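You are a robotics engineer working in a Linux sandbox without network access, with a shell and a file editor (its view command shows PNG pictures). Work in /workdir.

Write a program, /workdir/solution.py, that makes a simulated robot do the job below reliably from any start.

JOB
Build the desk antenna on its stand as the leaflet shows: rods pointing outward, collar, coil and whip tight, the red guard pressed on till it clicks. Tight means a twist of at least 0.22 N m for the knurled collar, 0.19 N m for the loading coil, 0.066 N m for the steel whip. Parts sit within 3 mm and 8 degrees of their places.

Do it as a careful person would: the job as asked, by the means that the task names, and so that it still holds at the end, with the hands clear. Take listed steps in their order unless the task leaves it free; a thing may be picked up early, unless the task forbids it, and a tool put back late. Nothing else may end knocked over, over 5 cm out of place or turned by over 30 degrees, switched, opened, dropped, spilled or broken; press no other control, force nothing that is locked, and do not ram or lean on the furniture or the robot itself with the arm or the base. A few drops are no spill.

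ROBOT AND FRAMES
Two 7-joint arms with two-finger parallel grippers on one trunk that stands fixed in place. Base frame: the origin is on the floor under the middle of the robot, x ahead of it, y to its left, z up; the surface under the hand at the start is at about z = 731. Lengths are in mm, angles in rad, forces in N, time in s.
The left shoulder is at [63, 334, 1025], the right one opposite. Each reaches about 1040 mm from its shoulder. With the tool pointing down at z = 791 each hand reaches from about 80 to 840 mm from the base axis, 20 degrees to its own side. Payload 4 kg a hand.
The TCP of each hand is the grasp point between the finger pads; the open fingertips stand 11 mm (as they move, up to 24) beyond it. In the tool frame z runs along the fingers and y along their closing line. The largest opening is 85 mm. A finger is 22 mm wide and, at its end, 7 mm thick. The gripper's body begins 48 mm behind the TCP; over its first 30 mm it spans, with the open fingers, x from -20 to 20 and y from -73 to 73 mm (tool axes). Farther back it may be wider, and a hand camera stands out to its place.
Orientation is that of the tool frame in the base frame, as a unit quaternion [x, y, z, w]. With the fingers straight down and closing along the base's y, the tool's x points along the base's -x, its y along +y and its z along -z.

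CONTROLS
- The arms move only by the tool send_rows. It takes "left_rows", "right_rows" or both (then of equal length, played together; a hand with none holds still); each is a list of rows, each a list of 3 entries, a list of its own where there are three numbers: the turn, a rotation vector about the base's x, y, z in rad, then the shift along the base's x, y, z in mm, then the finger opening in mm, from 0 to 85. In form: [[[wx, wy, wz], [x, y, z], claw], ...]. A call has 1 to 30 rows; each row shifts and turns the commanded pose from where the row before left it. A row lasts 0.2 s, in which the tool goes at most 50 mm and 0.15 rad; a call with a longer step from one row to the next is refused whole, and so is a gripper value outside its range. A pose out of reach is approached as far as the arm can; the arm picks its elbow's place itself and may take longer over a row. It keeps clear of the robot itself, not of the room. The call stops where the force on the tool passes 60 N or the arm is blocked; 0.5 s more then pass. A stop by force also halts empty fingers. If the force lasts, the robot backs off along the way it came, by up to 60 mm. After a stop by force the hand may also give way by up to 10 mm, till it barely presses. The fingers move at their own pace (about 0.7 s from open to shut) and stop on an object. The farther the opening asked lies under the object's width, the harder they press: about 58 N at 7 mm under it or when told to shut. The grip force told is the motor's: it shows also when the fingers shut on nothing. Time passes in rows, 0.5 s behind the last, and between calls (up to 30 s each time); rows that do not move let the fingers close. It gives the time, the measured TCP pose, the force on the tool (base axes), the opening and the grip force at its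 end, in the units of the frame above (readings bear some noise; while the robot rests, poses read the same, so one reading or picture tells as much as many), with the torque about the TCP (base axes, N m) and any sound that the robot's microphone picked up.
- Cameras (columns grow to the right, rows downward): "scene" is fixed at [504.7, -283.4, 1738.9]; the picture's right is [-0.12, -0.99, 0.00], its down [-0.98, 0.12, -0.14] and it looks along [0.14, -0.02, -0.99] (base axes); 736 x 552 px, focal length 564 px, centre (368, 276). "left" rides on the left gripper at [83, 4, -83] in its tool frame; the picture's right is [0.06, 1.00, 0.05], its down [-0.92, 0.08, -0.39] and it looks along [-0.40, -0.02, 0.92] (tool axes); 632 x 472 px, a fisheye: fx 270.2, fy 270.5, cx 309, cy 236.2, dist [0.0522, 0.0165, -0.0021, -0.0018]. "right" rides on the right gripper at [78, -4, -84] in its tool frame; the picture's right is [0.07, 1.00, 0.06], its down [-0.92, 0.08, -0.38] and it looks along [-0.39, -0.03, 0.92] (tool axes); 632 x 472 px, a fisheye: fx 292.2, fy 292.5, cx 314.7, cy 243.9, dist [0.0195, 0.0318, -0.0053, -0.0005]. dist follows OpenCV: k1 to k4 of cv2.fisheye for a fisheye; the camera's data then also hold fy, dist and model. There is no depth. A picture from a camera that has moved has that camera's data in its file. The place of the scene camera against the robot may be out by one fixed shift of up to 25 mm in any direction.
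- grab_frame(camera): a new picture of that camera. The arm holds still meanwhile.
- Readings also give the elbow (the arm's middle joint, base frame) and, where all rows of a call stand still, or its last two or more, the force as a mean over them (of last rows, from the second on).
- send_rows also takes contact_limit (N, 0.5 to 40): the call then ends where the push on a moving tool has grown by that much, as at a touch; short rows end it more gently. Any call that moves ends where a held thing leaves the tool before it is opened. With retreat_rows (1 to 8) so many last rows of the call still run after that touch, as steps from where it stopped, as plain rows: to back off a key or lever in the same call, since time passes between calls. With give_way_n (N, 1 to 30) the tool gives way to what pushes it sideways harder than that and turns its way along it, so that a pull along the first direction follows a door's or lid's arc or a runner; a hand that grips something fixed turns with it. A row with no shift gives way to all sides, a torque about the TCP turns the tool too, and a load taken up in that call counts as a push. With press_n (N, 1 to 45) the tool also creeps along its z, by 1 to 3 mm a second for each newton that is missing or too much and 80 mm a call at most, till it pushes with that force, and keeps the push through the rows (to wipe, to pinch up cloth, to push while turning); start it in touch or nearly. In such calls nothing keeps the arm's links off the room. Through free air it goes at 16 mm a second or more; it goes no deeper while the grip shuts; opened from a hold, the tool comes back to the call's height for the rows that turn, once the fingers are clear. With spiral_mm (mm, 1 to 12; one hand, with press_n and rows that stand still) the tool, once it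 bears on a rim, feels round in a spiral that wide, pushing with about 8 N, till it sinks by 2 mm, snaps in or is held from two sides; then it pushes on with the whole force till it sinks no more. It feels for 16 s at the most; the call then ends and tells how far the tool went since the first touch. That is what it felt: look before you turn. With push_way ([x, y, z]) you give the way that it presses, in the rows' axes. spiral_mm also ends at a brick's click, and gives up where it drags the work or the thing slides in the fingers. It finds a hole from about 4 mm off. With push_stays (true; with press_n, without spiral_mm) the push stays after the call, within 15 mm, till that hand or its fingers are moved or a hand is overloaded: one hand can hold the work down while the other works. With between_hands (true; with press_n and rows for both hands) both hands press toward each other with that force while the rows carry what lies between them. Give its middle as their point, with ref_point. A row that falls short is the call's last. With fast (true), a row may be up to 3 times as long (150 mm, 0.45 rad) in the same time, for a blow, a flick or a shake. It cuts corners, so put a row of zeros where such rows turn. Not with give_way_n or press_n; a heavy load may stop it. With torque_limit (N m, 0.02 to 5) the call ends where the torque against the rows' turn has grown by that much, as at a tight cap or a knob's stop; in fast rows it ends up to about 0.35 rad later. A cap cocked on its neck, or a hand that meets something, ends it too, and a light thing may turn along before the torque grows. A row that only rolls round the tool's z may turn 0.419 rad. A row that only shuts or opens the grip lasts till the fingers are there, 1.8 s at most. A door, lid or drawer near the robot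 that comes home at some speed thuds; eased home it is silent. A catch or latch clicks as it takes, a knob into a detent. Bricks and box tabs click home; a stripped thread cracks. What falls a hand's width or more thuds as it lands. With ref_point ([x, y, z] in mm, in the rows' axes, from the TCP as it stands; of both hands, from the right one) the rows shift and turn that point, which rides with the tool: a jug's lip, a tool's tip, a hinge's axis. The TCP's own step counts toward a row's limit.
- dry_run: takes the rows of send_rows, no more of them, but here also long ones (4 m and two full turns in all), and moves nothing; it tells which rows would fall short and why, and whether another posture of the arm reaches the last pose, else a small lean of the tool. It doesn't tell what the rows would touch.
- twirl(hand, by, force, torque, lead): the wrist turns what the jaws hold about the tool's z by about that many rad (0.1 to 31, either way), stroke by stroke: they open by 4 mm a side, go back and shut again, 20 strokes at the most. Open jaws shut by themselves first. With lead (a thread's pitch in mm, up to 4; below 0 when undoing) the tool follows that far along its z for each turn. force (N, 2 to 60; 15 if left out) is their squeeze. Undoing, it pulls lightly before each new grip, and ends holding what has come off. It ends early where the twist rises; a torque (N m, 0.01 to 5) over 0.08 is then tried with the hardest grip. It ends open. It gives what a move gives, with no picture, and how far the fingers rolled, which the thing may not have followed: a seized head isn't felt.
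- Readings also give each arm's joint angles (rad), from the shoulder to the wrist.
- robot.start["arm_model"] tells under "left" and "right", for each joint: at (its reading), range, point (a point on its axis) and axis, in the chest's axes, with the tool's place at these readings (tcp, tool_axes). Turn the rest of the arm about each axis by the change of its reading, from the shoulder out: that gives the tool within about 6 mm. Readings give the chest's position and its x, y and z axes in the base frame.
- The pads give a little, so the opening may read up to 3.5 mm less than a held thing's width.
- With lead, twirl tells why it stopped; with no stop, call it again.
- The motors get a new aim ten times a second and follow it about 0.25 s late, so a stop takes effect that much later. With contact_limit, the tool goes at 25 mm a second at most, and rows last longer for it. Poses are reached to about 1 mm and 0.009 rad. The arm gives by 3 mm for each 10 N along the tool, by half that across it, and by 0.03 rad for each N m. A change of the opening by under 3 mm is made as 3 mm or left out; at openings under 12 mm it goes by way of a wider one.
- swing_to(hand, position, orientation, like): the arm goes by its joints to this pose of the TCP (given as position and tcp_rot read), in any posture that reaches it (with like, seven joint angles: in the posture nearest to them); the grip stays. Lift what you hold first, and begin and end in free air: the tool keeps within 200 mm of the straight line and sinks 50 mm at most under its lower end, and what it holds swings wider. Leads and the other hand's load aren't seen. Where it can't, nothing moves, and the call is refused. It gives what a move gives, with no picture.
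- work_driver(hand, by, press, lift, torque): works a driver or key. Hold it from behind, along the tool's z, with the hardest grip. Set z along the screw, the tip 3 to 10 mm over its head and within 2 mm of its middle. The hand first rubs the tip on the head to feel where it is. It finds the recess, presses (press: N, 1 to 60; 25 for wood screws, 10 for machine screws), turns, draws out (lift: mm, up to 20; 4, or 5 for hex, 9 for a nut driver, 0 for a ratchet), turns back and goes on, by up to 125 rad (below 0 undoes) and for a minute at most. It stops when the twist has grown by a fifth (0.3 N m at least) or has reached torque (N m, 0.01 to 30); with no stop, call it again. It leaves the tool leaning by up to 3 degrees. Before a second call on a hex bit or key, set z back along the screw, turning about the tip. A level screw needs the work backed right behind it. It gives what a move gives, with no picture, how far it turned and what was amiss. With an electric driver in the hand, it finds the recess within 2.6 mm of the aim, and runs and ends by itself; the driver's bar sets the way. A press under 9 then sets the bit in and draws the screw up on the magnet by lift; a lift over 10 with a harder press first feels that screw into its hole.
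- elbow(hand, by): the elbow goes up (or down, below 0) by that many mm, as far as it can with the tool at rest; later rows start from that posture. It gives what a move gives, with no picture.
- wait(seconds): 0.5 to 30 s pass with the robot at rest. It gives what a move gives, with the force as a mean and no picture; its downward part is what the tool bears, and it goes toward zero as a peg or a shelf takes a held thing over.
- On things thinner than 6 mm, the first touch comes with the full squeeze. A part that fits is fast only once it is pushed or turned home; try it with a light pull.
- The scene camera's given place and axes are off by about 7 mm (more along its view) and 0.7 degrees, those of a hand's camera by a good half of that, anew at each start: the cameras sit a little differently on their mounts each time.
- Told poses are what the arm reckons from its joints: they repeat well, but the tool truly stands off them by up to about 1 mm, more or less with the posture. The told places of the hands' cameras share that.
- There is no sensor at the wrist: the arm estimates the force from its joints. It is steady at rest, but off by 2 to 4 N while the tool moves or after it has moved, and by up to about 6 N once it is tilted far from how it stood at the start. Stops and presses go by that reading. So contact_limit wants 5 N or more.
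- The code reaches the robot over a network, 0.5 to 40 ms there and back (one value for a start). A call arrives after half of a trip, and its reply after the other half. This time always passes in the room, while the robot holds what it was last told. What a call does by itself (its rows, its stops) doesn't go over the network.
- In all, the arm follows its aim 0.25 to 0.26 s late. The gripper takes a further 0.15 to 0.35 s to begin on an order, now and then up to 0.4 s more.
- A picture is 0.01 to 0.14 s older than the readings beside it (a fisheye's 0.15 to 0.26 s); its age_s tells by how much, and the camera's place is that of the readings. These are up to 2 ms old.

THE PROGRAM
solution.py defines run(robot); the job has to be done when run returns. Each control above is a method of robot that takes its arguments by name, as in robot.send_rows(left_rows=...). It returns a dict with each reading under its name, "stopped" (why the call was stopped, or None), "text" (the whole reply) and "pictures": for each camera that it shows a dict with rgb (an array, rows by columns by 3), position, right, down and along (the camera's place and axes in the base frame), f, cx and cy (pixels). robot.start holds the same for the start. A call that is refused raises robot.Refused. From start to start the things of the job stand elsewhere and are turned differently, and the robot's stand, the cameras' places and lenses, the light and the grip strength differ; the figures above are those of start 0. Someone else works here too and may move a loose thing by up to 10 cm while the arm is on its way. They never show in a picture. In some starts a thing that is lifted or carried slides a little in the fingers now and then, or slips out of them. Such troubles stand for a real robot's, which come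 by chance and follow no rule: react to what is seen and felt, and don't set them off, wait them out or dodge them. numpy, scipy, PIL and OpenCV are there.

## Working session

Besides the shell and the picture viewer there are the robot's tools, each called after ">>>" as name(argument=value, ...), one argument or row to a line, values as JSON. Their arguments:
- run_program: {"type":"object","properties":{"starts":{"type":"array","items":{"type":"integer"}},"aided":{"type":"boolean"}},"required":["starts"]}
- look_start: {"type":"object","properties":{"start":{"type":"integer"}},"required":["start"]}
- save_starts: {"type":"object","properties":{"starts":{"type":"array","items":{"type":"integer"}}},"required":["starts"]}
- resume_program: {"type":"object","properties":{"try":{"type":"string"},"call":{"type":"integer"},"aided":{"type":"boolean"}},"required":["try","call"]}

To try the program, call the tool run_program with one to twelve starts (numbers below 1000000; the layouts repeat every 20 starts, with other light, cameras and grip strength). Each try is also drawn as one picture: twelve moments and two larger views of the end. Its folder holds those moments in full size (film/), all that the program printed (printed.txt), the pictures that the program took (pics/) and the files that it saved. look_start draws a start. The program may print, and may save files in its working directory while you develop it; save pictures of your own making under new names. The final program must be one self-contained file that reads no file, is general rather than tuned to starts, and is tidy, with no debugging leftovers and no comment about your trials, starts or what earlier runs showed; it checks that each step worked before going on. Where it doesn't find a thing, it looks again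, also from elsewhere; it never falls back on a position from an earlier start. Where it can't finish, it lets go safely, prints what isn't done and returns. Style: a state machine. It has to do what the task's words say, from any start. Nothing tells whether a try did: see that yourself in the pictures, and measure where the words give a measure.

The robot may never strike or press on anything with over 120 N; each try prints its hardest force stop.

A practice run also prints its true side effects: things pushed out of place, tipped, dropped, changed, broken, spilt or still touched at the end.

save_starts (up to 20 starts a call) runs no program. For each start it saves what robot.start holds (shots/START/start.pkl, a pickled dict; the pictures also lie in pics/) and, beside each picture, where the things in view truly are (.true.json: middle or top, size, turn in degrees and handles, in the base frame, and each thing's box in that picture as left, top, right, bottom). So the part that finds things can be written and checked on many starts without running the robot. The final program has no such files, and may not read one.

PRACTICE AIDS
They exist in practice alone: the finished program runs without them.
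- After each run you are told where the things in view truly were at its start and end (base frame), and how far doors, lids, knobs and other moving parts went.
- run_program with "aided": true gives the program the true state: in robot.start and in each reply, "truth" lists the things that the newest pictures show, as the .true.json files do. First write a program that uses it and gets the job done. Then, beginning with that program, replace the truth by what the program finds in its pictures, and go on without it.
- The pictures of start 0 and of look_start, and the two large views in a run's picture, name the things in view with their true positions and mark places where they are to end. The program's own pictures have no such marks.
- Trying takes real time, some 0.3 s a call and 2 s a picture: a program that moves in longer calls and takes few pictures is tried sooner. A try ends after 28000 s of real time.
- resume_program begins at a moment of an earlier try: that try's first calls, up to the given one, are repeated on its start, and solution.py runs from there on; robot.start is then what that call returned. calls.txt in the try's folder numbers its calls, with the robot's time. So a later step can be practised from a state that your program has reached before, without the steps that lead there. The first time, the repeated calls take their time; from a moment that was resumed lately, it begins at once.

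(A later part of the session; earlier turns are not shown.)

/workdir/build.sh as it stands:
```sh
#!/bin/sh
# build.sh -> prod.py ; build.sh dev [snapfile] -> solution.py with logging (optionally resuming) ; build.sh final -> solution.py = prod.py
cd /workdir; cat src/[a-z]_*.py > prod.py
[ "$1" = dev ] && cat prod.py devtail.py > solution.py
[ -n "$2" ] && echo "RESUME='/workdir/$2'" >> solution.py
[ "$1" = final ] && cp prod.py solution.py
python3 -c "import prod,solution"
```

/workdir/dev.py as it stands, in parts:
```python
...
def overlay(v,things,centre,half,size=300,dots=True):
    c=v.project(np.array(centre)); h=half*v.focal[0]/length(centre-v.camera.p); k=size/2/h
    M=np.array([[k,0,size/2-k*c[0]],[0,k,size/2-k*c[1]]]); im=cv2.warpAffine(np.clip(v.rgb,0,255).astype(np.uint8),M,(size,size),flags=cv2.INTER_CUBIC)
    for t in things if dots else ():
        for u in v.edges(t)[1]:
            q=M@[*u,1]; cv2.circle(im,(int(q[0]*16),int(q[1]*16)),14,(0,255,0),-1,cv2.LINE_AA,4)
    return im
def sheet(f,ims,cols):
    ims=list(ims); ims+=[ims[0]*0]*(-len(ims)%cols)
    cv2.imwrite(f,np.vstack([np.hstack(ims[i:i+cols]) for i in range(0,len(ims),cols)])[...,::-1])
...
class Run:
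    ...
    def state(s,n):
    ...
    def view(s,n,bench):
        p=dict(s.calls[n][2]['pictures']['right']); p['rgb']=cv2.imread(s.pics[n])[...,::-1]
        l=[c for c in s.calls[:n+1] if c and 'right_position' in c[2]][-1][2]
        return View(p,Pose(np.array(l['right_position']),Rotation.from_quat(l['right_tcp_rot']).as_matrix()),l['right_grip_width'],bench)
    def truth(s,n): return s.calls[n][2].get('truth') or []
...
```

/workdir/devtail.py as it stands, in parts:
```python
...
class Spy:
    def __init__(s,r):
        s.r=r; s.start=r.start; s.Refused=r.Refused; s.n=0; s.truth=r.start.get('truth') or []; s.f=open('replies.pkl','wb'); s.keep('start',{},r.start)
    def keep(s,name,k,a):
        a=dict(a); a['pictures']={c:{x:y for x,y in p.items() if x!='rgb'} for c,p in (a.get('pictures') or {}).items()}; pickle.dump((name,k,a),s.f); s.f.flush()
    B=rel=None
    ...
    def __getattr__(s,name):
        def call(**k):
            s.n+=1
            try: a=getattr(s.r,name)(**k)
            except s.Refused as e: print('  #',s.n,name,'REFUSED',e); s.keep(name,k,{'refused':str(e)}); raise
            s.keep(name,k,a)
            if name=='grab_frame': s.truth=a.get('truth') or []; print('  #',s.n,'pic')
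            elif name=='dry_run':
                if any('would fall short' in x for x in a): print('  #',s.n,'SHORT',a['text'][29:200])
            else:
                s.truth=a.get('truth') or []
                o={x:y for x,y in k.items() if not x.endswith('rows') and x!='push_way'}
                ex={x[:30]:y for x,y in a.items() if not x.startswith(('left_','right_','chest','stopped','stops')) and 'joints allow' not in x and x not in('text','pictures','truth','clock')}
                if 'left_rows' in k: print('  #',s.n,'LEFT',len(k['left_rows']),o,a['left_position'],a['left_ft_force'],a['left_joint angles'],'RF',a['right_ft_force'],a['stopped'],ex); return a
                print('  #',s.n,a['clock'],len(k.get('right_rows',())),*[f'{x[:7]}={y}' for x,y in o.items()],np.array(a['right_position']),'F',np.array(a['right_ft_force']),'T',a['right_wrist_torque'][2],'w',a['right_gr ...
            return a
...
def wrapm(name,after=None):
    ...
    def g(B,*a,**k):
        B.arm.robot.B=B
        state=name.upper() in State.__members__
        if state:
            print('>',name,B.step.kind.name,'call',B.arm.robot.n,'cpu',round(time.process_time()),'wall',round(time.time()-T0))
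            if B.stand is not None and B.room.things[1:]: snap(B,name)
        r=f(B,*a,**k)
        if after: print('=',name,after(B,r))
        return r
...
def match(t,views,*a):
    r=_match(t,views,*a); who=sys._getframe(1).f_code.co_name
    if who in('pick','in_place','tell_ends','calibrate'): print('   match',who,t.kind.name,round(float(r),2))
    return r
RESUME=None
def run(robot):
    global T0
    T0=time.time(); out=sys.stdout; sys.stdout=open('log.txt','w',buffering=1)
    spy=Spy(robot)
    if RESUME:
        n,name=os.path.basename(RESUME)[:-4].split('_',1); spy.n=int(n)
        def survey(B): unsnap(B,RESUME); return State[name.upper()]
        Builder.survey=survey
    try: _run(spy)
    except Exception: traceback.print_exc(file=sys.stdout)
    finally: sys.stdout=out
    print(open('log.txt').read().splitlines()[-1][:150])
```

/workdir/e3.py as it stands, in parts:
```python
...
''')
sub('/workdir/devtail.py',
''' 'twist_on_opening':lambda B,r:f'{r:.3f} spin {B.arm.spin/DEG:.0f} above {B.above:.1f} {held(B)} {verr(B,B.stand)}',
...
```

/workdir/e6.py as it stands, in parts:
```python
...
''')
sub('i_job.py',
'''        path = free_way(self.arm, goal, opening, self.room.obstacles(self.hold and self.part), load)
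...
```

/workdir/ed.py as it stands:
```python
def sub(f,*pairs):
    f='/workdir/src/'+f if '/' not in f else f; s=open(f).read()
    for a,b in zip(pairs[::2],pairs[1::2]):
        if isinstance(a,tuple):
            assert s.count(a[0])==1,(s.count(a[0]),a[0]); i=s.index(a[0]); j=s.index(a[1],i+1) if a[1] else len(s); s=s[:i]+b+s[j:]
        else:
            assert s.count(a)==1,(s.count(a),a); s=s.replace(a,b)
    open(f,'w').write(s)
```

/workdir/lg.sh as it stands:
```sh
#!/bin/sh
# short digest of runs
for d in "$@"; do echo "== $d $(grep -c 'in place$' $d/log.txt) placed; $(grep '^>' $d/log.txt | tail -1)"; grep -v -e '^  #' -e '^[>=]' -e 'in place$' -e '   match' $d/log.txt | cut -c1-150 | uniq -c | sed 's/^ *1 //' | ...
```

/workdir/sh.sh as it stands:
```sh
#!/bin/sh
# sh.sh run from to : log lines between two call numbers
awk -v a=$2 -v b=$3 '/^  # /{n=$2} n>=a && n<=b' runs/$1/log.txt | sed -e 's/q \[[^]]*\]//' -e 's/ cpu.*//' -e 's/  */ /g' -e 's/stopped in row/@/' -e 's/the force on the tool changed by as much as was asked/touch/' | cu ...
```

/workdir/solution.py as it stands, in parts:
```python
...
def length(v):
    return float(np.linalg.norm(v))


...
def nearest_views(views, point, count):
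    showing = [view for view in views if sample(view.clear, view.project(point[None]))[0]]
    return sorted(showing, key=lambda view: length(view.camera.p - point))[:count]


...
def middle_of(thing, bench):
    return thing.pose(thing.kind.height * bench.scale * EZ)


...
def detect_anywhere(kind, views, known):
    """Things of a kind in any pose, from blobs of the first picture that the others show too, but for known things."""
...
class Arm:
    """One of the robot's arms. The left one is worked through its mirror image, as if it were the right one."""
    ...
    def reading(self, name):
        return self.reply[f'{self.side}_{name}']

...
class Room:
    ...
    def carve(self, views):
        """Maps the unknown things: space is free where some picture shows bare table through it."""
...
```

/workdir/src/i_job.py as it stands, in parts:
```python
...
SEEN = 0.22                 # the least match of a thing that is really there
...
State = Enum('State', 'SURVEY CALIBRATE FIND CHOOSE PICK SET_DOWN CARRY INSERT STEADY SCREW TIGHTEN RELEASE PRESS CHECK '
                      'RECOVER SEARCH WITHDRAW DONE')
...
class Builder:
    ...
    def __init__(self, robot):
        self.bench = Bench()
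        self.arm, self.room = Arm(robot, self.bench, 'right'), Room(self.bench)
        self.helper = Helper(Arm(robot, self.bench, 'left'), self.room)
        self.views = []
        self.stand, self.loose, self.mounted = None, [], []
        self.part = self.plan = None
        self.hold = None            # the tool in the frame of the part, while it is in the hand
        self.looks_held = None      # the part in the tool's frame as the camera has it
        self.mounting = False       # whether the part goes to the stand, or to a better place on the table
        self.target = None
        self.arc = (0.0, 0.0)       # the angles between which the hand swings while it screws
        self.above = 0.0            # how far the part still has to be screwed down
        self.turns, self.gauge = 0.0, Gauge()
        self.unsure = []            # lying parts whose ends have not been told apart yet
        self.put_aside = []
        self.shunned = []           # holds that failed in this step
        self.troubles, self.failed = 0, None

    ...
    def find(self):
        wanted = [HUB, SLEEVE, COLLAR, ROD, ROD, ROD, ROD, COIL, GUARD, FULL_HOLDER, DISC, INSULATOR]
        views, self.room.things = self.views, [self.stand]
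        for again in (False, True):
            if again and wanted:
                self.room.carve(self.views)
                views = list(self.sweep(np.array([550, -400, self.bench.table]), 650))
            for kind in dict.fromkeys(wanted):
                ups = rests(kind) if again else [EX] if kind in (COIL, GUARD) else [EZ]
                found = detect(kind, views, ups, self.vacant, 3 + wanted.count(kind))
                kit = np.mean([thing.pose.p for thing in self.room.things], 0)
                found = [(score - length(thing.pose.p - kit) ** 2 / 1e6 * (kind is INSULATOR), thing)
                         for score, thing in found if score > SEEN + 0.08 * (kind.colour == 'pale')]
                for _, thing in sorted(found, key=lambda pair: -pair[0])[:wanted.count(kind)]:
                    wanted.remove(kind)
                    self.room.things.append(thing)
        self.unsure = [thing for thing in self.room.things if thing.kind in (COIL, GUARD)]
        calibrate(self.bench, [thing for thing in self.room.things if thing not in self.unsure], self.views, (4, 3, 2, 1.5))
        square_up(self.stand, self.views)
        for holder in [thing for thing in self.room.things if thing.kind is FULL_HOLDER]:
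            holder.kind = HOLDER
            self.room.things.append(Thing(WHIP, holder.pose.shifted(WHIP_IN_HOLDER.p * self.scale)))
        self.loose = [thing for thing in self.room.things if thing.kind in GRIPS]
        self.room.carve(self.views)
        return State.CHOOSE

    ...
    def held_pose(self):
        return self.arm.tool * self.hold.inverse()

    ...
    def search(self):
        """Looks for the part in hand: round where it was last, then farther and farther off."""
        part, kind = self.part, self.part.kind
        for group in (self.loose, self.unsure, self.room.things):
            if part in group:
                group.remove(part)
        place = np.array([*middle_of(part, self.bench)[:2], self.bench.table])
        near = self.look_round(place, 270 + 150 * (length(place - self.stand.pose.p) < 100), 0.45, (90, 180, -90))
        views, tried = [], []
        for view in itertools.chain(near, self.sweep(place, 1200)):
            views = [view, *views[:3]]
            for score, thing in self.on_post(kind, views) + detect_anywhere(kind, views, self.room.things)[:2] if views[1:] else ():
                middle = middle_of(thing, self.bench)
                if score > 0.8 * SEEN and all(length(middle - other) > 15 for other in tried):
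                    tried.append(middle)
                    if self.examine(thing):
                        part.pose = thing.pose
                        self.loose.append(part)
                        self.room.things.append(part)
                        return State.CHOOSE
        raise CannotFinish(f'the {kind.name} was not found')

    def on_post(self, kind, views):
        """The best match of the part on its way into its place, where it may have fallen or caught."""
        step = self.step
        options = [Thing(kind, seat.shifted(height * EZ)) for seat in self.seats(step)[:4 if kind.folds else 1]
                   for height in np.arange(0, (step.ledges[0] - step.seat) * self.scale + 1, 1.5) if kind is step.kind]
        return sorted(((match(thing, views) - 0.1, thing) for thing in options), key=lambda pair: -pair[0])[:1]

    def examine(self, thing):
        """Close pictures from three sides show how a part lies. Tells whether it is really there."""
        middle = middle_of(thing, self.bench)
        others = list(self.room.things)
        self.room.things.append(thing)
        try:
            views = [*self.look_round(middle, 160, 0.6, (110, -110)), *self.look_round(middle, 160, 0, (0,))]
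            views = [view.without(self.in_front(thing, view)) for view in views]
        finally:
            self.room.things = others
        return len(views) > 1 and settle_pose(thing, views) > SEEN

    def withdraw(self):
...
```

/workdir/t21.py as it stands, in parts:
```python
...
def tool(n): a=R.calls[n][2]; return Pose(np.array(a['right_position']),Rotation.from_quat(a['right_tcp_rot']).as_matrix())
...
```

```bash
cd /workdir && cat src/e_find.py; sed -n '/^def match/,/^def [a-z]/p' src/d_sight.py; grep -n '^def \|^class \|    def ' src/d_sight.py
```

```text
# ---------------------------------------------------------------- finding things

def match(thing, views, share=0.6):
    """The pictures' mean agreement with a thing; near pictures count more."""
    scores = [(view.agreement(thing, share=share), length(view.camera.p - thing.pose.p) ** -2) for view in views]
    scores = [(score[0], weight) for score, weight in scores if score is not None]
    return sum(s * w for s, w in scores) / sum(w for _, w in scores) if scores else 0.0


def nearest_views(views, point, count):
    showing = [view for view in views if sample(view.clear, view.project(point[None]))[0]]
    return sorted(showing, key=lambda view: length(view.camera.p - point))[:count]


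def ring_response(rgb, radius):
    x, y = np.meshgrid(*[np.arange(-radius - 3, radius + 4, dtype=np.float32)] * 2)
    ring = np.exp(-((np.hypot(x, y) - radius) / 1.2) ** 2) / (x * x + y * y + 1e-3) / (4 * math.pi * radius)
    grain = grain_of(rgb)
    return cv2.filter2D(grain[..., 0], -1, ring * (x * x - y * y)) + cv2.filter2D(grain[..., 1], -1, ring * 2 * x * y)


def blobs(kind, view, allowed, count):
    """Pixels where a blob of a kind's colour and size shows over an allowed place."""
    bench = view.bench
    cell = kind.size * bench.scale / 7
    x, y = np.meshgrid(*(np.arange(low - 100, high + 100, cell, np.float32) for low, high in (BENCH_X, BENCH_Y)))
    points = np.dstack([x, y, np.full(x.shape, bench.table + kind.height * bench.scale)])
    steep = unit(view.camera.p - points)[..., 2] > 0.6
    if not steep.any():
        return np.zeros((0, 2))
    window = np.ix_(steep.any(1), steep.any(0))
    points = points[window]
    pixels = view.project(points)
    rgb, clear = sample(view.rgb, pixels), (sample(view.clear, pixels) * steep[window]).astype(np.float32)
    colour = likeness(kind.colour, rgb).astype(np.float32) * clear
    inner, outer = (cv2.GaussianBlur(colour, (0, 0), sigma) / (cv2.GaussianBlur(clear, (0, 0), sigma) + 1e-3)
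                    for sigma in (4, 8))
    response = inner - outer if kind.colour in HUES else ring_response(rgb, 7) * inner
    peaks = (response == cv2.dilate(response, np.ones((9, 9)))) & (response > 0.04) & (clear > 0)
    peaks[peaks] = allowed(points[peaks])
    return pixels[peaks][np.argsort(-response[peaks])[:count]]


def resting(kind, up, yaw, bench):
    """The pose of a thing that lies at the base frame's axis with its side 'up' on top."""
    R = turn(yaw * EZ) @ (turn(math.pi * EY) if up[2] < -0.9 else turn_onto(up, EZ))
    return Pose((bench.table - bench.scale * (kind.shape.hull @ R[2]).min()) * EZ, R)


def yaws(kind, up):
    if abs(up[2]) > 0.9 and kind.folds == 0:
        return [0.0]
    reach = np.linalg.norm(np.cross(kind.shape.hull - kind.height * EZ, up), axis=1).max()
    period = 2 * math.pi / (kind.folds if abs(up[2]) > 0.9 else 1)
    return np.linspace(0, period, 2 * math.ceil(period / min(0.3, 5 / reach) / 2), endpoint=False)


def guesses(kind, view, pixel, ups, height=0.0, count=2):
    """The resting poses that explain a blob best, on the table or higher up with their middle at a height."""
    bench, scored = view.bench, []
    spread = (5 + 0.2 * kind.size) * view.focal[0] / length(view.on_level(pixel, bench.table) - view.camera.p)
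    shifts = np.dstack(np.meshgrid(*[np.linspace(-spread, spread, 11)] * 2)).reshape(-1, 2)
    for up in ups:
        for yaw in yaws(kind, up):
            pose = resting(kind, up, yaw, bench)
            middle = pose(kind.height * bench.scale * EZ)
            z = max(middle[2], height)
            scores = view.agreement(Thing(kind, pose.shifted(view.on_level(pixel, z) - middle)), shifts)
            if scores is not None:
                place = view.on_level(pixel + shifts[scores.argmax()], z)
                scored.append((scores.max(), Thing(kind, pose.shifted(place - middle))))
    return sorted(scored, key=lambda pair: -pair[0])[:count]


def middle_of(thing, bench):
    return thing.pose(thing.kind.height * bench.scale * EZ)


def detect(kind, views, ups, allowed, count=5):
    """Things of a kind that rest on the table, with their matches, the best first."""
    bench, found = views[0].bench, []
    seeds = [(view, pixel, view.on_level(pixel, bench.table + kind.height * bench.scale))
             for view in views for pixel in blobs(kind, view, allowed, count)]
    tried = []
    for view, pixel, place in sorted(seeds, key=lambda seed: length(seed[2] - seed[0].camera.p)):
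        if sum(length(place - other) < 4 + kind.size / 2 for other in tried) >= 2:
            continue
        near = nearest_views(views, place, 4)
        for score, thing in guesses(kind, view, pixel, ups):
            tried.append(place)
            if score > 0.15:
                fit(thing, near, ON_TABLE, (4, 2.5, 1.5))
                found.append((match(thing, near) * (1 if len(near) > 1 else 0.7), thing))
    return distinct(found, bench)


def reversed_copy(thing, bench):
    """A lying thing turned end for end about the middle of its body."""
    return Thing(thing.kind, thing.pose.turned(turn(math.pi * thing.pose.R[:, 0]), middle_of(thing, bench)))


def outline_match(thing, views):
    """How well the red in the pictures fills the outline of a convex thing."""
    scores = []
    for view in views:
        outline = view.project(thing.pose(thing.kind.shape.hull * view.bench.scale))
        corner = outline.min(0) - 5
        columns, rows = (4 * (outline.max(0) + 5 - corner)).astype(int)
        inside = cv2.fillConvexPoly(np.zeros((rows, columns), np.uint8),
                                    cv2.convexHull(np.round(4 * (outline - corner)).astype(np.int32)), 1)
        rgb = sample(view.rgb, corner + np.dstack(np.meshgrid(np.arange(columns), np.arange(rows))) / 4)
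        redness = (rgb[..., 0] - rgb[..., 1]) / (rgb[..., 0] + 20)
        scores.append(np.corrcoef(inside.ravel(), redness.ravel())[0, 1])
    return float(np.mean(scores))


def stud_match(thing, views):
    """How rough the picture that sees the coil most from its side is where the stud should be."""
    view = min(views, key=lambda view: abs(unit(view.eye(thing) - 48 * EZ)[2]))
    stud = thing.pose(COIL.shape.skin[COIL.shape.skin[:, 2] > 47] * view.bench.scale)
    return float(np.linalg.norm(sample(view.grain, view.project(stud)), axis=1).mean()) + 2 * match(thing, views)


def orient(thing, views, freedoms):
    """Fits a round part both ways round, and keeps the way that the pictures show."""
    both = [fit(one, views, freedoms) for one in (reversed_copy(thing, views[0].bench), thing)]
    judge = {GUARD: outline_match, COIL: stud_match}.get(thing.kind, match) if abs(thing.pose.R[2, 2]) < 0.7 else match
    thing.pose = max(both, key=lambda one: judge(one, views)).pose


def rests(kind):
    """The sides of a thing that may be on top."""
    if kind in (HUB, DISC, GUARD):
        return [EZ, EX, -EZ]
    return {FULL_HOLDER: [EZ], ROD: [EZ, EY, -EY, -EZ, EX]}.get(kind, [EZ, EX])


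def detect_anywhere(kind, views, known):
    """Things of a kind in any pose, from blobs of the first picture that the others show too, but for known things."""
    view, bench, found = views[0], views[0].bench, []
    alike = [thing for thing in known if thing.kind.colour == kind.colour or {thing.kind, kind} < {SLEEVE, COIL, GUARD}]
    pixels = [blobs(kind, one.without(alike), lambda points: points[:, 0] > 0, 6) for one in views]
    for pixel in pixels[0]:
        points = np.array([view.on_level(pixel, bench.table + height) for height in range(3, 220, 3)])
        misses = [np.linalg.norm(other.project(points)[:, None] - theirs, axis=2).min(1)
                  for other, theirs in zip(views[1:], pixels[1:]) if len(theirs)]
        support = sum(np.exp(-(miss / (3 + 0.3 * kind.size)) ** 2) for miss in misses) - (points[:, 2] - bench.table) / 700
        if support.max() < 0.3:
            continue
        point = points[support.argmax()]
        for score, thing in guesses(kind, view, pixel, rests(kind), point[2], 3):
            if score > 0.12:
                found.append((match(fit(thing, views, ANYHOW, (5, 3, 2)), views), thing))
    return [pair for pair in distinct(found + [(1.0, thing) for thing in alike], bench) if pair[1] not in alike]


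def settle_pose(thing, views):
    """Finds a part's pose in close pictures, and returns the match."""
    bench, kind = views[0].bench, thing.kind
    middle = middle_of(thing, bench)
    options = [Thing(kind, thing.pose)]
    options += [one for view in views for _, one in guesses(kind, view, view.project(middle), rests(kind), middle[2])]
    best = max((fit(one, views, ANYHOW, (10, 7, *COARSE[1:])) for one in options), key=lambda one: match(one, views))
    if kind not in (ROD, WHIP) and (len(rests(kind)) > 2 or best.pose.R[2, 2] < 0.7):
        orient(best, views, ANYHOW)
    if kind.folds == 0 and abs(best.pose.R[2, 2]) < 0.99:
        best.pose = best.pose * Pose(np.zeros(3), turn(bearing(best.pose.R[2]) * EZ))
    up = max([EX, EY, EZ, -EX, -EY, -EZ], key=lambda side: side @ best.pose.R[2])
    if angle_between(up, best.pose.R[2]) < 8 * DEG:
        flat = Thing(kind, best.pose.turned(turn_onto(best.pose.R @ up, EZ), middle_of(best, bench)))
        above = flat.pose(kind.shape.hull * bench.scale)[:, 2].min() - bench.table
        flat.pose = flat.pose.shifted(-above * (above < 3) * EZ)
        fit(flat, views, ON_TABLE if above < 3 else UPRIGHT, FINE)
        best = flat if match(flat, views) > 0.88 * match(best, views) else best
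    thing.pose = best.pose
    return match(thing, views)


def find_stand(views):
    """The stand, with a first measure of the table's height and the kit's size; None if it is not there."""
    bench, best = views[0].bench, (0.8 * SEEN, None, Bench())
    seeds = [(length(view.on_level(pixel, bench.table) - view.camera.p), view.on_level(pixel, bench.table + STAND.height))
             for view in views for pixel in blobs(STAND, view, lambda points: within_bench(points[:, 0], points[:, 1]), 2)]
    places = distinct([(-far, Thing(STAND, Pose(place - STAND.height * EZ))) for far, place in seeds], bench)
    for _, stand in places:
        vars(bench).update(vars(Bench()))
        near = nearest_views(views, stand.pose.p, 5)
        if len(near) > 1:
            calibrate(bench, [stand], near, (14, 10, 7, 4, 3), mount=False)
            if 0.85 < bench.scale < 1.15 and match(stand, near) > best[0]:
                best = match(stand, near), stand, copy.copy(bench)
    vars(bench).update(vars(best[2]))
    return best[1]


def square_up(stand, views):
    """Finds how the square on the post is turned."""
    near = nearest_views(views, stand.pose(84 * EZ), 8)
    options = [Thing(STAND, Pose(stand.pose.p, turn(yaw * DEG * EZ))) for yaw in range(0, 90, 6)]
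    stand.pose = fit(max(options, key=lambda one: match(one, near)), near, ON_TABLE, (2, 1.5, 1.5)).pose


def distinct(found, bench):
    kept = []
    for score, thing in sorted(found, key=lambda pair: -pair[0]):
        if all(length(middle_of(thing, bench) - middle_of(other, bench)) > thing.kind.size for _, other in kept):
            kept.append((score, thing))
    return kept

8:def within_bench(x, y):
12:def fingertip(opening):
17:def finger_boxes(opening):
26:class Bench:
33:def sample(image, pixels):
42:def grain_of(rgb):
51:class View:
54:    def __init__(self, picture, tool, opening, bench):
67:    def table_colour(self):
76:    def on_level(self, pixels, z):
81:    def camera(self):
84:    def project(self, points):
91:    def rays(self, pixels):
99:    def clear(self):
111:    def without(self, things):
124:    def eye(self, thing):
128:    def edges(self, thing):
137:    def contrast(self, pixels, normals, offsets):
145:    def nearest_edges(self, pixels, normals, reach):
157:    def grain(self):
161:    def bare(self):
173:    def agreement(self, thing, shifts=np.zeros((1, 2)), share=0.6):
193:def ramp(value, zero, one):
200:def likeness(colour, rgb):
222:def edge_terms(view, thing, reach):
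232:def robust_step(jacobian, offsets, weights, reach, stiffness):
240:def twist_rates(points, rates, about):
244:def moved(pose, twist, about):
248:def fit_together(things, sights, freedoms, reaches, about=None):
261:def fit(thing, views, freedoms, reaches=COARSE, about=None):
266:def calibrate(bench, things, views, reaches, mount=True):
```

```bash
cd /workdir && sed -n '1,10p;150,221p' src/d_sight.py; grep -n '^= examine\|^= search\|^> search' runs/020_start3/log.txt | cut -c1-110 | head -40
```

```text
# ---------------------------------------------------------------- pictures

TABLE_GREY = 160.0                      # pictures are balanced so that the table has this grey
BENCH_X, BENCH_Y = (250, 960), (-1050, 170)


def within_bench(x, y):
    return (x > BENCH_X[0]) & (x < BENCH_X[1]) & (y > BENCH_Y[0]) & (y < BENCH_Y[1])

        merit = (here >= before) * (here > after) * here ** 0.7 * np.exp(-(offsets[1:-1] / reach) ** 2)
        best = np.arange(len(pixels)), merit.argmax(1)
        a, b, c = before[best], here[best], after[best]
        offset = offsets[1:-1][best[1]] + np.clip(0.25 * (c - a) / (2 * b - a - c + 1e-6), -0.5, 0.5)
        return offset, (merit[best] > 0) * b ** 2 / (b ** 2 + 25 ** 2)

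    @cached_property
    def grain(self):
        return grain_of(self.rgb)

    @cached_property
    def bare(self):
        """1 where the picture shows the bare table: the wide, smooth, grey area."""
        shade = np.log(cv2.GaussianBlur(self.rgb, (0, 0), 1.0) + 12)
        slope = np.sqrt(sum((cv2.Sobel(shade, cv2.CV_32F, i, 1 - i, scale=1 / 8) ** 2).mean(2) for i in (0, 1)))
        plain = (np.ptp(shade, axis=2) < 0.14) & (self.rgb.max(2) > 0.55 * TABLE_GREY) & (self.clear > 0)
        smooth = cv2.erode((plain & (slope < 0.022)).astype(np.uint8), np.ones((5, 5), np.uint8))
        count, labels = cv2.connectedComponents(smooth, connectivity=4)
        pixels = np.argwhere(smooth[::4, ::4]) * 4
        x, y, _ = self.on_level(pixels[:, ::-1], self.bench.table).T
        areas = 16 * np.bincount(labels[tuple(pixels[within_bench(x, y)].T)], minlength=count)
        return cv2.dilate((areas > 9000)[labels].astype(np.uint8), np.ones((5, 5), np.uint8))

    def agreement(self, thing, shifts=np.zeros((1, 2)), share=0.6):
        """How well the picture shows the thing, for each shift in pixels; None if less than a share of it is in view."""
        shape, eye = thing.kind.shape, self.eye(thing)
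        if sample(self.clear, self.project(thing.pose(shape.skin[::9] * self.bench.scale))).mean() < share:
            return None
        _, pixels, normals = self.edges(thing)
        if len(pixels) < 8:
            return None
        doubled = np.stack([normals[:, 0] ** 2 - normals[:, 1] ** 2, 2 * normals[:, 0] * normals[:, 1]], 1)
        score = np.maximum((sample(self.grain, pixels + shifts[:, None]) * doubled).sum(2).mean(1), 0)
        points, colours = shape.faces(eye)
        pixels = self.project(thing.pose(points * self.bench.scale))
        clear = sample(self.clear, pixels) > 0
        for colour in set(colours[clear]):
            chosen = clear & (colours == colour)
            seen = sample(self.rgb, pixels[chosen] + shifts[:, None])
            score *= (likeness(colour, seen).mean(1) + 0.02) ** (0.7 * chosen.sum() / clear.sum())
        return score


def ramp(value, zero, one):
    return np.clip((value - zero) / (one - zero), 0, 1)


HUES = {'yellow': (78, 25), 'copper': (45, 30), 'wound': (36, 40), 'red': (8, 45), 'blue': (-140, 50)}


def likeness(colour, rgb):
    """How far balanced pixels are of a named colour, from 0 to 1."""
    red, green, blue = np.moveaxis(np.log(rgb + 12), -1, 0)
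    chroma, value = np.hypot(red - green, green - blue), rgb.max(-1) / TABLE_GREY
    if colour in HUES:
        hue, spread = HUES[colour]
        off = wrap(np.arctan2(green - blue, red - green) - hue * DEG) / (spread * DEG)
        return ramp(chroma, 0.15, 0.45) * np.exp(-off ** 4)
    shade = {'black': ramp(value, 0.75, 0.5), 'grey': ramp(value, 0.25, 0.45) * ramp(value, 1.05, 0.8),
             'pale': ramp(value, 0.4, 1.0), 'steel': ramp(abs(value - 1), 0.05, 0.4) * ramp(value, 0.2, 0.5)}
    return ramp(chroma, 0.4, 0.2) * shade[colour]


# ---------------------------------------------------------------- fitting models to pictures

ON_TABLE = np.eye(6)[[0, 1, 5]]     # freedoms as rows of shift and turn
UPRIGHT = np.eye(6)[[0, 1, 2, 5]]
ANYHOW = np.eye(6)
RISING, SPINNING = np.eye(6)[[2]], np.eye(6)[[5]]
COARSE, FINE = (8, 5, 3, 2, 1.5), (3, 2, 1.5)


213:> search rod call 163 cpu 42 wall 247
224:= examine True
225:= search [ 759.9 -373.8  743.6] up [-0.  0. 10.] rod[-0.2  0.1 -0. ] y8 t0
1181:> search whip call 905 cpu 112 wall 2209
1208:= examine True
1209:= search [ 653.9 -251.5  909.4] up [-0.2  0.3 10. ] whip[ -0.4   0.3 -20.9] y118 t0
1223:> search whip call 944 cpu 119 wall 2249
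1280:= examine True
1281:= search [ 297.6 -502.8  740. ] up [10.  -0.   0.5] whip[-400.9 -254.  -231.8] y118 t0
1295:> search whip call 1012 cpu 134 wall 2312
1322:= examine True
1323:= search [ 297.2 -503.3  742.2] up [10.  -0.   0.1] whip[-401.4 -254.4 -231.6] y118 t0
1337:> search whip call 1051 cpu 146 wall 2357
1366:= examine False
1428:= examine False
1467:= examine True
1468:= search [ 311.  -709.3  742.4] up [ 9.3 -0.   3.7] whip[-341.6 -496.9 -215.6] y118 t0
1481:> search whip call 1199 cpu 156 wall 2464
1538:= examine True
1539:= search [ 328.2 -889.8  753.6] up [ 9.9  0.  -1.5] whip[-333.9 -594.2 -226.8] y118 t0
1559:> search whip call 1273 cpu 159 wall 2508
1616:= examine False
1655:= examine True
1656:= search [  345.5 -1065.4   741.5] up [9.7 0.  2.2] whip[-314.1 -770.1 -222.7] y118 t0
1670:> search whip call 1382 cpu 164 wall 2559
1713:= examine False
1768:= examine False
1825:= examine True
1826:= search [  353.3 -1153.5   739.2] up [ 9.9 -0.   1.5] whip[-309.7 -858.  -228.3] y118 t0
1840:> search whip call 1554 cpu 172 wall 2642
1963:= examine False
1988:= examine False
2031:= examine True
2032:= search [ 284.6 -502.9  752.5] up [ 9.9 -0.  -1.4] whip[-365.5 -292.9 -227.7] y118 t0
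2044:> search whip call 1762 cpu 182 wall 2746
2071:= examine True
2072:= search [ 297.1 -503.3  742.4] up [10. -0.  0.] whip[-401.4 -254.4 -231.4] y118 t0
2096:> search whip call 1811 cpu 196 wall 2793
2139:= examine False
2201:= examine False
```

```bash
cd /workdir && cat > e7.py <<'E'
from ed import sub
sub('i_job.py',
"        self.stand, self.loose, self.mounted = None, [], []\n",
"        self.stand, self.loose, self.mounted = None, [], []\n        self.at_first = []          # the parts as they lay at the beginning\n",
"        self.room.carve(self.views)\n        return State.CHOOSE\n",
"        self.at_first = [copy.copy(thing) for thing in self.loose]\n        self.room.carve(self.views)\n        return State.CHOOSE\n",
('            for score, thing in self.on_post(kind, views) + detect', '                    tried.append(middle)'),
'''            found = [(score - 0.1, thing) for score, thing in self.on_post(kind, views)]
            for score, thing in found + detect_anywhere(kind, views, self.room.things)[:4] if views[1:] else ():
                middle = middle_of(thing, self.bench)
                if score > 0.8 * SEEN and all(length(middle - other) > 15 for other in tried) and not self.look_alike(thing):
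''',
"return sorted(((match(thing, views) - 0.1, thing) for thing in options), key=lambda pair: -pair[0])[:1]\n",
'''return sorted(((match(thing, views), thing) for thing in options), key=lambda pair: -pair[0])[:1]

    def look_alike(self, thing):
        """Whether the first pictures show the same there, while the real part lay elsewhere."""
        middle = middle_of(thing, self.bench)
        return (any(part.kind is thing.kind for part in self.at_first)
                and all(length(middle - middle_of(part, self.bench)) > 35 for part in self.at_first)
                and length((middle - self.stand.pose.p)[:2]) > 85
                and match(thing, nearest_views(self.views, middle, 3)) > 0.6 * SEEN)
''',
"        return len(views) > 1 and settle_pose(thing, views) > SEEN\n",
'''        if len(views) < 2:
            return False
        score = settle_pose(thing, views)
        for other_score, other in self.on_post(thing.kind, views):
            if length((other.pose.p - thing.pose.p)[:2]) < 8 and other_score > 0.75 * score:
                thing.pose = other.pose
        return score > SEEN and not self.look_alike(thing)
''')
sub('/workdir/devtail.py',
'''            s.n+=1
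            try: a=getattr(s.r,name)(**k)
''','''            B=s.B
            if DROPS and name=='send_rows' and B and B.hold and s.state=='carry' and len(k.get('right_rows',()))>=10 and len(B.mounted) not in s.dropped:
                s.dropped.add(len(B.mounted))
                if s.rng.random()<DROPS.get(B.part.kind.name,0):
                    rows=k['right_rows']; i=int(s.rng.integers(0,len(rows)-6))
                    call(right_rows=rows[:i]+[[r[0],r[1],min(85,B.plan.width+10)] for r in rows[i:i+5]]); a=dict(call(right_rows=[[[0,0,0],[0,0,0],0]]))
                    print('! INJECTED DROP',B.part.kind.name,'call',s.n,'height',round(B.held_pose().p[2]-B.bench.table+sum(r[1][2] for r in rows[:i+1]))); a['stopped']='the held thing left the tool'; return a
            s.n+=1
            try: a=getattr(s.r,name)(**k)
''',
"s.keep('start',{},r.start)\n","s.keep('start',{},r.start)\n        s.dropped=set(); s.rng=np.random.default_rng(int(time.time()*1e6)%2**32); s.state=None\n",
"        if state:\n","        if state:\n            B.arm.robot.state=name\n",
"    if who in('pick','in_place','tell_ends','calibrate'): print(","    if who in('pick','in_place','tell_ends','calibrate','look_alike'): print(",
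"RESUME=None\n",'''_sp=settle_pose
def settle_pose(t,views):
    r=_sp(t,views); print('= settle_pose',t.kind.name,round(float(r),2),t.pose.p,t.pose.R[2]*10); return r
_uf=Arm.unflip
def unflip(a):
    print('! UNFLIP',a.side,a.robot.n,a.reading('joint angles')); _uf(a); print('! ->',a.reading('joint angles'))
Arm.unflip=unflip
RESUME=None
DROPS={}
''',
"    if RESUME:\n","    if RESUME and robot.start['clock']>0:\n")
E
python3 e7.py && ./build.sh dev runs/020_start3/snap/447_choose.pkl && tail -2 solution.py
```

```text
    print(open('log.txt').read().splitlines()[-1][:150])
RESUME='/workdir/runs/020_start3/snap/447_choose.pkl'
```

>>> resume_program(
  try="020_start3",
  call=447,
  aided=true,
)

```text
start 3: the program ran to its end; ended at 1435 s after 351 calls; force stops 0; side effects: none; picture: runs/021_start3/film.png
truly, at the start (base frame, mm): antenna stand middle [658.0, -255.0, 820.0], turned -179.0 degrees; copper sleeve middle [690.0, -416.0, 768.0], turned -163.0 degrees; cross hub middle [446.0, -309.0, 752.0], turned 127.0 degrees; radial rod middle [510.0, -131.0, 756.0], turned -176.0 degrees; radial rod middle [747.0, -631.0, 756.0], turned 160.0 degrees; radial rod middle [591.0, -644.0, 756.0], turned -73.0 degrees; radial rod middle [799.0, -368.0, 756.0], turned 8.0 degrees; clamp disc middle [368.0, -67.0, 750.0], turned 147.0 degrees; insulator middle [737.0, 71.0, 752.0], turned 84.0 degrees; knurled collar middle [685.0, -2.0, 750.0], turned 169.0 degrees; loading coil middle [777.0, -152.0, 756.0], turned -171.0 degrees; steel whip middle [768.0, -568.0, 793.0], turned -152.0 degrees; tip guard middle [506.0, -244.0, 750.0], turned 168.0 degrees; radial holder middle [595.0, -478.0, 752.0], turned 85.0 degrees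; training pack middle [556.0, 120.0, 786.0], turned -72.0 degrees; training pack middle [600.0, 134.0, 786.0], turned -72.0 degrees
truly, at the end (base frame, mm): antenna stand middle [659.0, -260.0, 820.0], turned 151.0 degrees; copper sleeve middle [660.0, -260.0, 789.0], turned -179.0 degrees; cross hub middle [660.0, -261.0, 824.0], turned -120.0 degrees; radial rod middle [604.0, -230.0, 832.0], turned 152.0 degrees; radial rod middle [627.0, -316.0, 832.0], turned -121.0 degrees; radial rod middle [692.0, -205.0, 832.0], turned 60.0 degrees; radial rod middle [715.0, -294.0, 832.0], turned -31.0 degrees; clamp disc middle [659.0, -261.0, 851.0], turned -21.0 degrees; insulator middle [659.0, -261.0, 879.0], turned -98.0 degrees; knurled collar middle [659.0, -260.0, 864.0], turned -110.0 degrees; loading coil middle [659.0, -260.0, 912.0], turned 50.0 degrees; steel whip middle [678.0, -525.0, 751.0], turned 131.0 degrees; tip guard middle [506.0, -244.0, 750.0], turned 168.0 degrees; radial holder middle [595.0, -478.0, 752.0], turned 85.0 degrees; power supply middle [461.0, 247.0, 760.0], turned -89.0 degrees; circuit card middle [695.0, 431.0, 769.0], turned -78.0 degrees
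Stopped: the whip was not found. Not done: whip, guard
```

```bash
cd /workdir && ./lg.sh runs/021*; grep -e '^= tighten' -e '^= steady' -e '^= settle_pose' -e '^= examine' -e look_alike -e '^> search' runs/021_start3/log.txt | cut -c1-150; grep -e '^= screw' runs/021_start3/log.txt | cut -c1-120 | tail -3
```

```text
== runs/021_start3 1 placed; > withdraw whip call 796 cpu 55 wall 975
! UNFLIP right 451 [1.0, 0.335, 0.806, 1.223, 2.904, -1.681, -1.297]
! -> [-0.586, 0.03, -0.372, 1.763, -0.41, 0.433, 0.508]
      2 whip, insert: the part does not go down into its place
! SLID whip call 653 [ -64.7  -58.6 -231.3] t91
whip, set_down: the part slipped out of the fingers
Stopped: the whip was not found. Not done: whip, guard
= steady 33 [634.4 198.9 784.3] z[ 4.5  7.5 -4.8] x[ 8.6 -2.2  4.6] F[ 4.9  3.3 21.5] q[0.616, 1.112, 0.033, 1.534, -2.47, 0.653, 1.752]
= tighten RELEASE n 1 twist 0.59 last3 0.59 sd 0.107 grip 30 coil[ 1.2  0.4 -0.3] y44 t0 stan[-0.  -0.1  0.4] y145 t0
> search whip call 655 cpu 13 wall 789
= settle_pose whip 0.14 [ 644.1 -266.7  767.1] [ 9.5 -0.  -3.2]
= examine False
= settle_pose whip 0.14 [ 610.  -244.5  781.1] [ 8.1 -0.  -5.9]
= examine False
= settle_pose whip 0.2 [ 274.7 -505.5  743.7] [10.  -0.   0.1]
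= examine False
= settle_pose whip 0.17 [ 303.2 -633.5  744.6] [ 9.7 -0.   2.6]
= examine False
= settle_pose whip 0.22 [ 331.5 -919.6  740. ] [ 9.9 -0.   1. ]
= examine False
= settle_pose whip 0.17 [ 646.4 -245.3  824. ] [9.9 0.  1.2]
= examine False
= settle_pose whip 0.11 [ 627.5 -124.1  755.9] [ 9.9 -0.   1.7]
= examine False
= settle_pose whip 0.17 [547.6 145.8 815.1] [9.8 0.  2.2]
= examine False
= screw -0.18 turns 3.83 above 0.7 coil[0.6 0.1 0.9] y-21 t0 stan[ 0.5 -0.   0.4] y-179 t0
= screw 0.29 turns 4.47 above 0.1 coil[1.  1.  1.6] y111 t0 stan[-0.5  0.9  0.4] y154 t0
= screw 0.04 turns 5.01 above 0.0 coil[ 2.1 -8.9  5.2] y47 t0 stan[-0.5  1.9  0.4] y148 t0
```

```bash
cd /workdir && grep 'LEFT' runs/021_start3/log.txt | sed -e 's/\[[^]]*,[^]]*,[^]]*,[^]]*\] RF.*\] / /' -e "s/'//g" | cut -c1-150 | head -16; grep -n -A34 'turns 3.83' runs/021_start3/log.txt | sed -e 's/q \[[^]]*\]//' -e 's/  */ /g' -e 's/^[0-9]*[-:]//' | grep -v pic | cut -c1-150 | head -24
```

```text
  # 476 LEFT 30 {} [619.1, -172.4, 813.2] [-1.6, -1.8, 1.0]  None {}
  # 477 LEFT 1 {} [628.5, -188.0, 802.9] [-0.8, -0.6, 0.1]  None {}
  # 478 LEFT 2 {} [635.3, -203.6, 792.7] [0.3, -1.6, -0.7]  None {}
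  # 479 LEFT 6 {press_n: 30, push_stays: True} [634.4, -198.9, 784.3] [4.9, -3.3, 21.5]  None {}
  # 560 LEFT 1 {contact_limit: 40} [633.7, -198.6, 784.1] [4.8, -3.9, 24.8]  None {}
  # 561 LEFT 1 {contact_limit: 40} [633.8, -198.7, 784.3] [5.7, -3.6, 18.4]  None {}
  # 562 LEFT 1 {contact_limit: 40} [633.0, -198.1, 784.4] [5.7, -4.8, 13.1]  None {}
  # 563 LEFT 1 {contact_limit: 40} [631.4, -197.2, 784.6] [2.9, -2.9, 8.8]  None {}
  # 564 LEFT 1 {contact_limit: 40} [629.6, -196.2, 785.0] [-0.1, -2.4, 4.7]  None {}
  # 565 LEFT 1 {contact_limit: 40} [628.9, -195.6, 788.8] [-1.8, -0.2, -1.1]  None {}
  # 566 LEFT 1 {contact_limit: 40} [628.9, -195.3, 792.4] [0.6, 0.4, -6.3]  None {}
  # 567 LEFT 30 {} [498.0, 298.6, 1081.5] [-0.4, -2.4, 0.3]  None {}
  # 568 LEFT 3 {} [469.4, 438.6, 1081.6] [0.9, -0.7, 0.4]  None {}
  # 570 LEFT 4 {} [470.4, 439.9, 1080.0] [1.0, -1.0, 1.0]  None {}
= screw -0.18 turns 3.83 above 0.7 coil[0.6 0.1 0.9] y-21 t0 stan[ 0.5 -0. 0.4] y-179 t0
> screw coil call 521 cpu 7 wall 205
 # 522 921.6 30 [ 659.5 -252.9 923.9] F [-0.9 0.5 -0.4] T -0.31 w 32.5 0 | z888 y-21 t0
 # 523 922.3 1 [ 659.6 -252.8 924.2] F [-1.1 0.4 -0.3] T -0.3 w 32.5 0 | z888 y-21 t0
= locate_stand True [ 658.5 -253.1 743.6] stan[ 0.5 -0.1 0.4] y-179 t0 
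 # 525 923.4 1 [ 659.1 -254. 923.7] F [-1.2 1.1 -0.4] T -0.28 w 32.5 0 | z888 y-21 t0
 # 526 924.1 1 [ 658.3 -252.8 923.7] F [-0.5 0.3 -0.6] T -0.22 w 32.5 0 | z888 y-21 t0
 # 527 924.8 1 [ 659.1 -254.1 924. ] F [-0.7 0.1 -1.4] T -0.25 w 32.5 0 | z888 y-21 t0
 # 528 925.5 1 [ 658.5 -252.7 923.3] F [-1.2 -0.5 -1.6] T -0.23 w 32.5 0 | z888 y-21 t0
 # 529 926.4 1 [ 658.5 -253.6 924. ] F [-0.5 0.6 -0.9] T -0.34 w 32.5 0 | z888 y-21 t0
 # 530 928.2 1 [ 658. -253.7 923.6] F [-2.9 0.3 -0.6] T -0.27 w 24.5 18 | z888 y-21 t0
 # 531 935.7 29 torque_=0.9 [ 659.5 -254.1 923.1] F [-3.7 -1.6 1. ] T 0.09 w 24.5 17 | z888 y111 t0
 # 532 936.8 1 [ 660.1 -252.8 924.3] F [-2. -0.8 0.5] T -0.22 w 32.5 0 | z888 y111 t0
= screw 0.29 turns 4.47 above 0.1 coil[1. 1. 1.6] y111 t0 stan[-0.5 0.9 0.4] y154 t0
> screw coil call 532 cpu 7 wall 241
 # 533 943.3 30 [ 657.1 -254.4 923.4] F [-0.6 1.1 1.5] T -0.31 w 32.5 0 | z888 y111 t0
 # 534 944.0 1 [ 657.1 -254.2 923.8] F [-0.6 1. 1.6] T -0.3 w 32.5 0 | z888 y111 t0
= locate_stand True [ 659.5 -254.1 743.6] stan[ 0.5 -0.1 0.4] y154 t0 
 # 536 945.1 1 [ 660.1 -254.5 923.8] F [0.3 0.6 1.3] T -0.36 w 32.5 0 | z888 y111 t0
 # 537 945.8 1 [ 659.7 -254.5 922.7] F [-0.2 0.9 1.2] T -0.29 w 32.5 0 | z888 y111 t0
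 # 538 946.9 1 [ 659.4 -254.7 923.6] F [-2.2 0.1 2. ] T -0.3 w 24.8 21 | z888 y111 t0
 # 539 955.5 29 torque_=0.9 [ 662.5 -265. 927.5] F [ 0. -4.2 -1.4] T -0.16 w 18.4 0 stopped in row 25 : the held thing left the tool | z891 y53 t5
 # 540 957.3 1 [ 662. -264.5 927.9] F [-0.4 -1.4 0.3] T -0.2 w 32.0 0 | z888 y47 t0
= screw 0.04 turns 5.01 above 0.0 coil[ 2.1 -8.9 5.2] y47 t0 stan[-0.5 1.9 0.4] y148 t0
```

```bash
cd /workdir && awk '/^> carry whip/{f=1} f{print}' runs/021_start3/log.txt | sed -e 's/q \[[^]]*\]//' -e 's/  */ /g' -e 's/the force on the tool changed by as much as was asked/touch/' | grep -v pic | cut -c1-190 | head -32
```

```text
> carry whip call 586 cpu 9 wall 349
= stroke [130. -60.]
 # 588 1014.8 27 [ 658.9 -262.6 983.3] F [-0.7 -2.6 -1.1] T -0.31 w 15.1 29 | z946 y-21 t0
= update_hold [ 0.1 -0. 1.1] whip[ 0.2 -0.4 -0.4] y-21 t0
= locate_stand True [ 658.5 -259.1 743.6] stan[ 0.5 -0.1 0.4] y149 t0 
 # 590 1015.8 1 [ 658.9 -262.6 983.3] F [-0.8 -2.7 -1.3] T -0.31 w 15.1 29 | z946 y-21 t0
 # 591 1016.5 1 [ 658.7 -261.6 984.3] F [-0.8 -1. -0.6] T -0.36 w 15.1 30 | z947 y-21 t0
 # 592 1017.2 1 [ 659.7 -261.4 983.9] F [-0.9 -0.8 -0.3] T -0.4 w 15.1 29 | z946 y-21 t0
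 # 593 1018.0 1 [ 659.6 -262.6 983.7] F [-0.1 -0.8 -2.4] T -0.34 w 15.1 28 | z946 y-21 t0
 # 594 1018.7 1 [ 658.7 -263.2 984.5] F [-0.4 -0.6 -1.3] T -0.41 w 15.1 29 | z947 y-21 t0
 # 595 1019.4 1 [ 658.7 -261.5 984.2] F [-1. -0.7 -0.9] T -0.38 w 15.1 30 | z947 y-21 t0
 # 596 1020.1 1 [ 659.8 -262.4 983.8] F [-0.7 -0.4 -0.8] T -0.33 w 15.1 29 | z946 y-21 t1
> insert whip call 596 cpu 10 wall 362
 # 597 1021.8 13 contact=7 [ 659.8 -262.6 980.2] F [-1.1 -0.6 0.3] T -0.27 w 15.1 29 stopped in row 6 : touch | z943 y-22 t0
= lower above 13.0 [ 659.1 -259.3 942.8]
 # 598 1023.4 13 contact=7 [ 659.8 -262.6 980.2] F [-0.8 -0.6 0.5] T -0.29 w 15.1 29 stopped in row 6 : touch | z943 y-22 t0
= lower above 13.0 [ 659.1 -259.3 942.8]
= update_hold [ 0.1 -0. 1.1] whip[ 0.2 -0.4 -0.4] y-22 t0
 # 600 1040.5 3 press_n=9 spiral_=3 [ 661.1 -260.6 980.4] F [-4.5 -3.6 9.7] T -0.27 w 15.1 29 {'the right tool went since the ': [1.2, 1.8, 0.4]} | z943 y-21 t1
 # 601 1042.1 14 contact=7 [ 661.2 -259.2 981.3] F [-1.1 -0.5 2.3] T -0.27 w 15.1 29 stopped in row 5 : touch | z944 y-22 t0
= lower above 14.0 [ 660.5 -256.1 943.9]
= update_hold [ 0.1 -0. 1.1] whip[-0.4 0. -0.4] y-22 t0
 # 603 1059.1 3 press_n=9 spiral_=4 [ 658.5 -264.1 980.2] F [ 3. -1.3 7. ] T -0.36 w 15.1 30 {'the right tool went since the ': [-2.9, -5.1, -1.1]} | z942 y-22 t1
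 # 604 1060.7 13 contact=7 [ 657.8 -263.4 980.4] F [ 0. -0.6 -0.3] T -0.33 w 15.1 29 stopped in row 6 : touch | z943 y-22 t0
= lower above 13.1 [ 657.5 -260.3 943. ]
= update_hold [ 0.1 -0. 1.1] whip[ 0.2 -0.2 -0.3] y-22 t0
 # 606 1077.8 3 press_n=9 spiral_=5 [ 652.6 -256.1 980.3] F [-4. -2.4 8.2] T -0.31 w 15.1 29 {'the right tool went since the ': [-4.0, 7.0, 0.1]} | z943 y-22 t0
 # 607 1079.3 13 contact=7 [ 652.7 -255.5 980.7] F [-1.7 -0.7 2. ] T -0.33 w 15.1 29 stopped in row 5 : touch | z943 y-22 t1
= lower above 13.4 [ 651.9 -252.3 943.3]
= update_hold [ 0.1 -0. 1.1] whip[ 0.2 -0.3 0. ] y-22 t1
 # 609 1096.3 3 press_n=9 spiral_=6 [ 647. -259.1 979.9] F [ 2.8 -3.2 8.1] T -0.33 w 15.1 30 {'the right tool went since the ': [-6.1, -3.9, -0.5]} | z942 y-23 t1
whip, insert: the part does not go down into its place
```

```bash
cd /workdir
python3 - <<'E'
from dev import *
R=Run('021_start3'); B=R.state(586)
print([n for n in R.pics if 570<n<660])
ims=[]
for n in [x for x in R.pics if 575<x<600]:
    v=R.view(n,B.bench); ims.append(overlay(v,[],v.tool(np.array([0,0,25.])),55,320))
sheet('v/a.png',ims,4)
for n in (584,586,588,598): print(n,[(t['name'],t['centre'],t['foot_top_z'],t['tilt']) for t in R.truth(n) if 'whip' in t['name'] or 'coil' in t['name']])
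E
W=150 ./sh.sh 021_start3 572 587
```

```text
[571, 574, 585, 589, 599, 602, 605, 608, 614, 621, 627, 631, 640, 643, 646, 649, 658]
584 [('loading coil', [658.0, -259.0, 912.0], [888.0, 937.0], 0), ('steel whip', [769.0, -568.0, 793.0], [749.0, 837.0], 0), ('whip holder', [769.0, -568.0, 752.0], [743.0, 760.0], 0)]
586 [('loading coil', [658.0, -259.0, 912.0], [888.0, 937.0], 0), ('steel whip', [769.0, -569.0, 837.0], [793.0, 881.0], 0), ('whip holder', [770.0, -569.0, 794.0], [785.0, 802.0], 0)]
588 [('loading coil', [658.0, -259.0, 912.0], [888.0, 937.0], 0), ('steel whip', [658.0, -259.0, 990.0], [946.0, 1034.0], 0), ('whip holder', [657.0, -258.0, 947.0], [938.0, 956.0], 0)]
598 [('loading coil', [658.0, -259.0, 912.0], [888.0, 937.0], 0), ('steel whip', [659.0, -259.0, 987.0], [943.0, 1031.0], 0), ('whip holder', [659.0, -259.0, 945.0], [937.0, 954.0], 0)]
 # 573 997.0 20 [ 766.2 -564.8 830.7] F [-2.1 0.5 -0.5] T -0.2 w 31.3 0 
 # 574 pic
 match pick whip 0.64
 # 575 998.5 1 [ 766. -565.8 830.6] F [-2.6 0.4 0.1] T -0.26 w 31.6 0 
 # 576 1000.8 9 contact=8 [ 765.1 -566.9 785.4] F [-1.6 0.6 2. ] T -0.11 w 31.3 0 
 # 577 1001.5 1 [ 765.1 -566.9 785.9] F [-1.7 0.2 2. ] T -0.1 w 31.3 0 
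 # 578 1002.3 1 [ 766.3 -565.8 785.9] F [-1.1 -0.4 1.7] T -0.12 w 31.3 0 
 # 579 1003.1 1 [ 765.3 -567.2 785.6] F [-1.6 0.8 1.4] T -0.2 w 31.6 0 
 # 580 1003.8 1 [ 765.3 -565.9 785.6] F [-1.6 0.4 1.3] T -0.19 w 31.3 0 
 # 581 1004.6 1 [ 766.4 -566.2 785.7] F [-0.9 0.6 1.5] T -0.15 w 31.3 0 
 # 582 1005.3 1 [ 765.8 -566. 785.7] F [-0.7 1.9 0.6] T -0.2 w 31.6 0 
 # 583 1006.0 1 [ 765.3 -566.7 785.4] F [-0.7 1.6 0.7] T -0.21 w 31.6 0 
 # 584 1007.1 1 [ 765.6 -566.7 786.7] F [-1.4 2.7 2.2] T -0.15 w 15.1 30 
 # 585 pic
 # 586 1008.4 4 [ 765.6 -567.3 830.5] F [-1. 1.3 0.6] T -0.2 w 15.1 29 | z793 y-152 t0
> carry whip call 586
= stroke [130. -60.]
```

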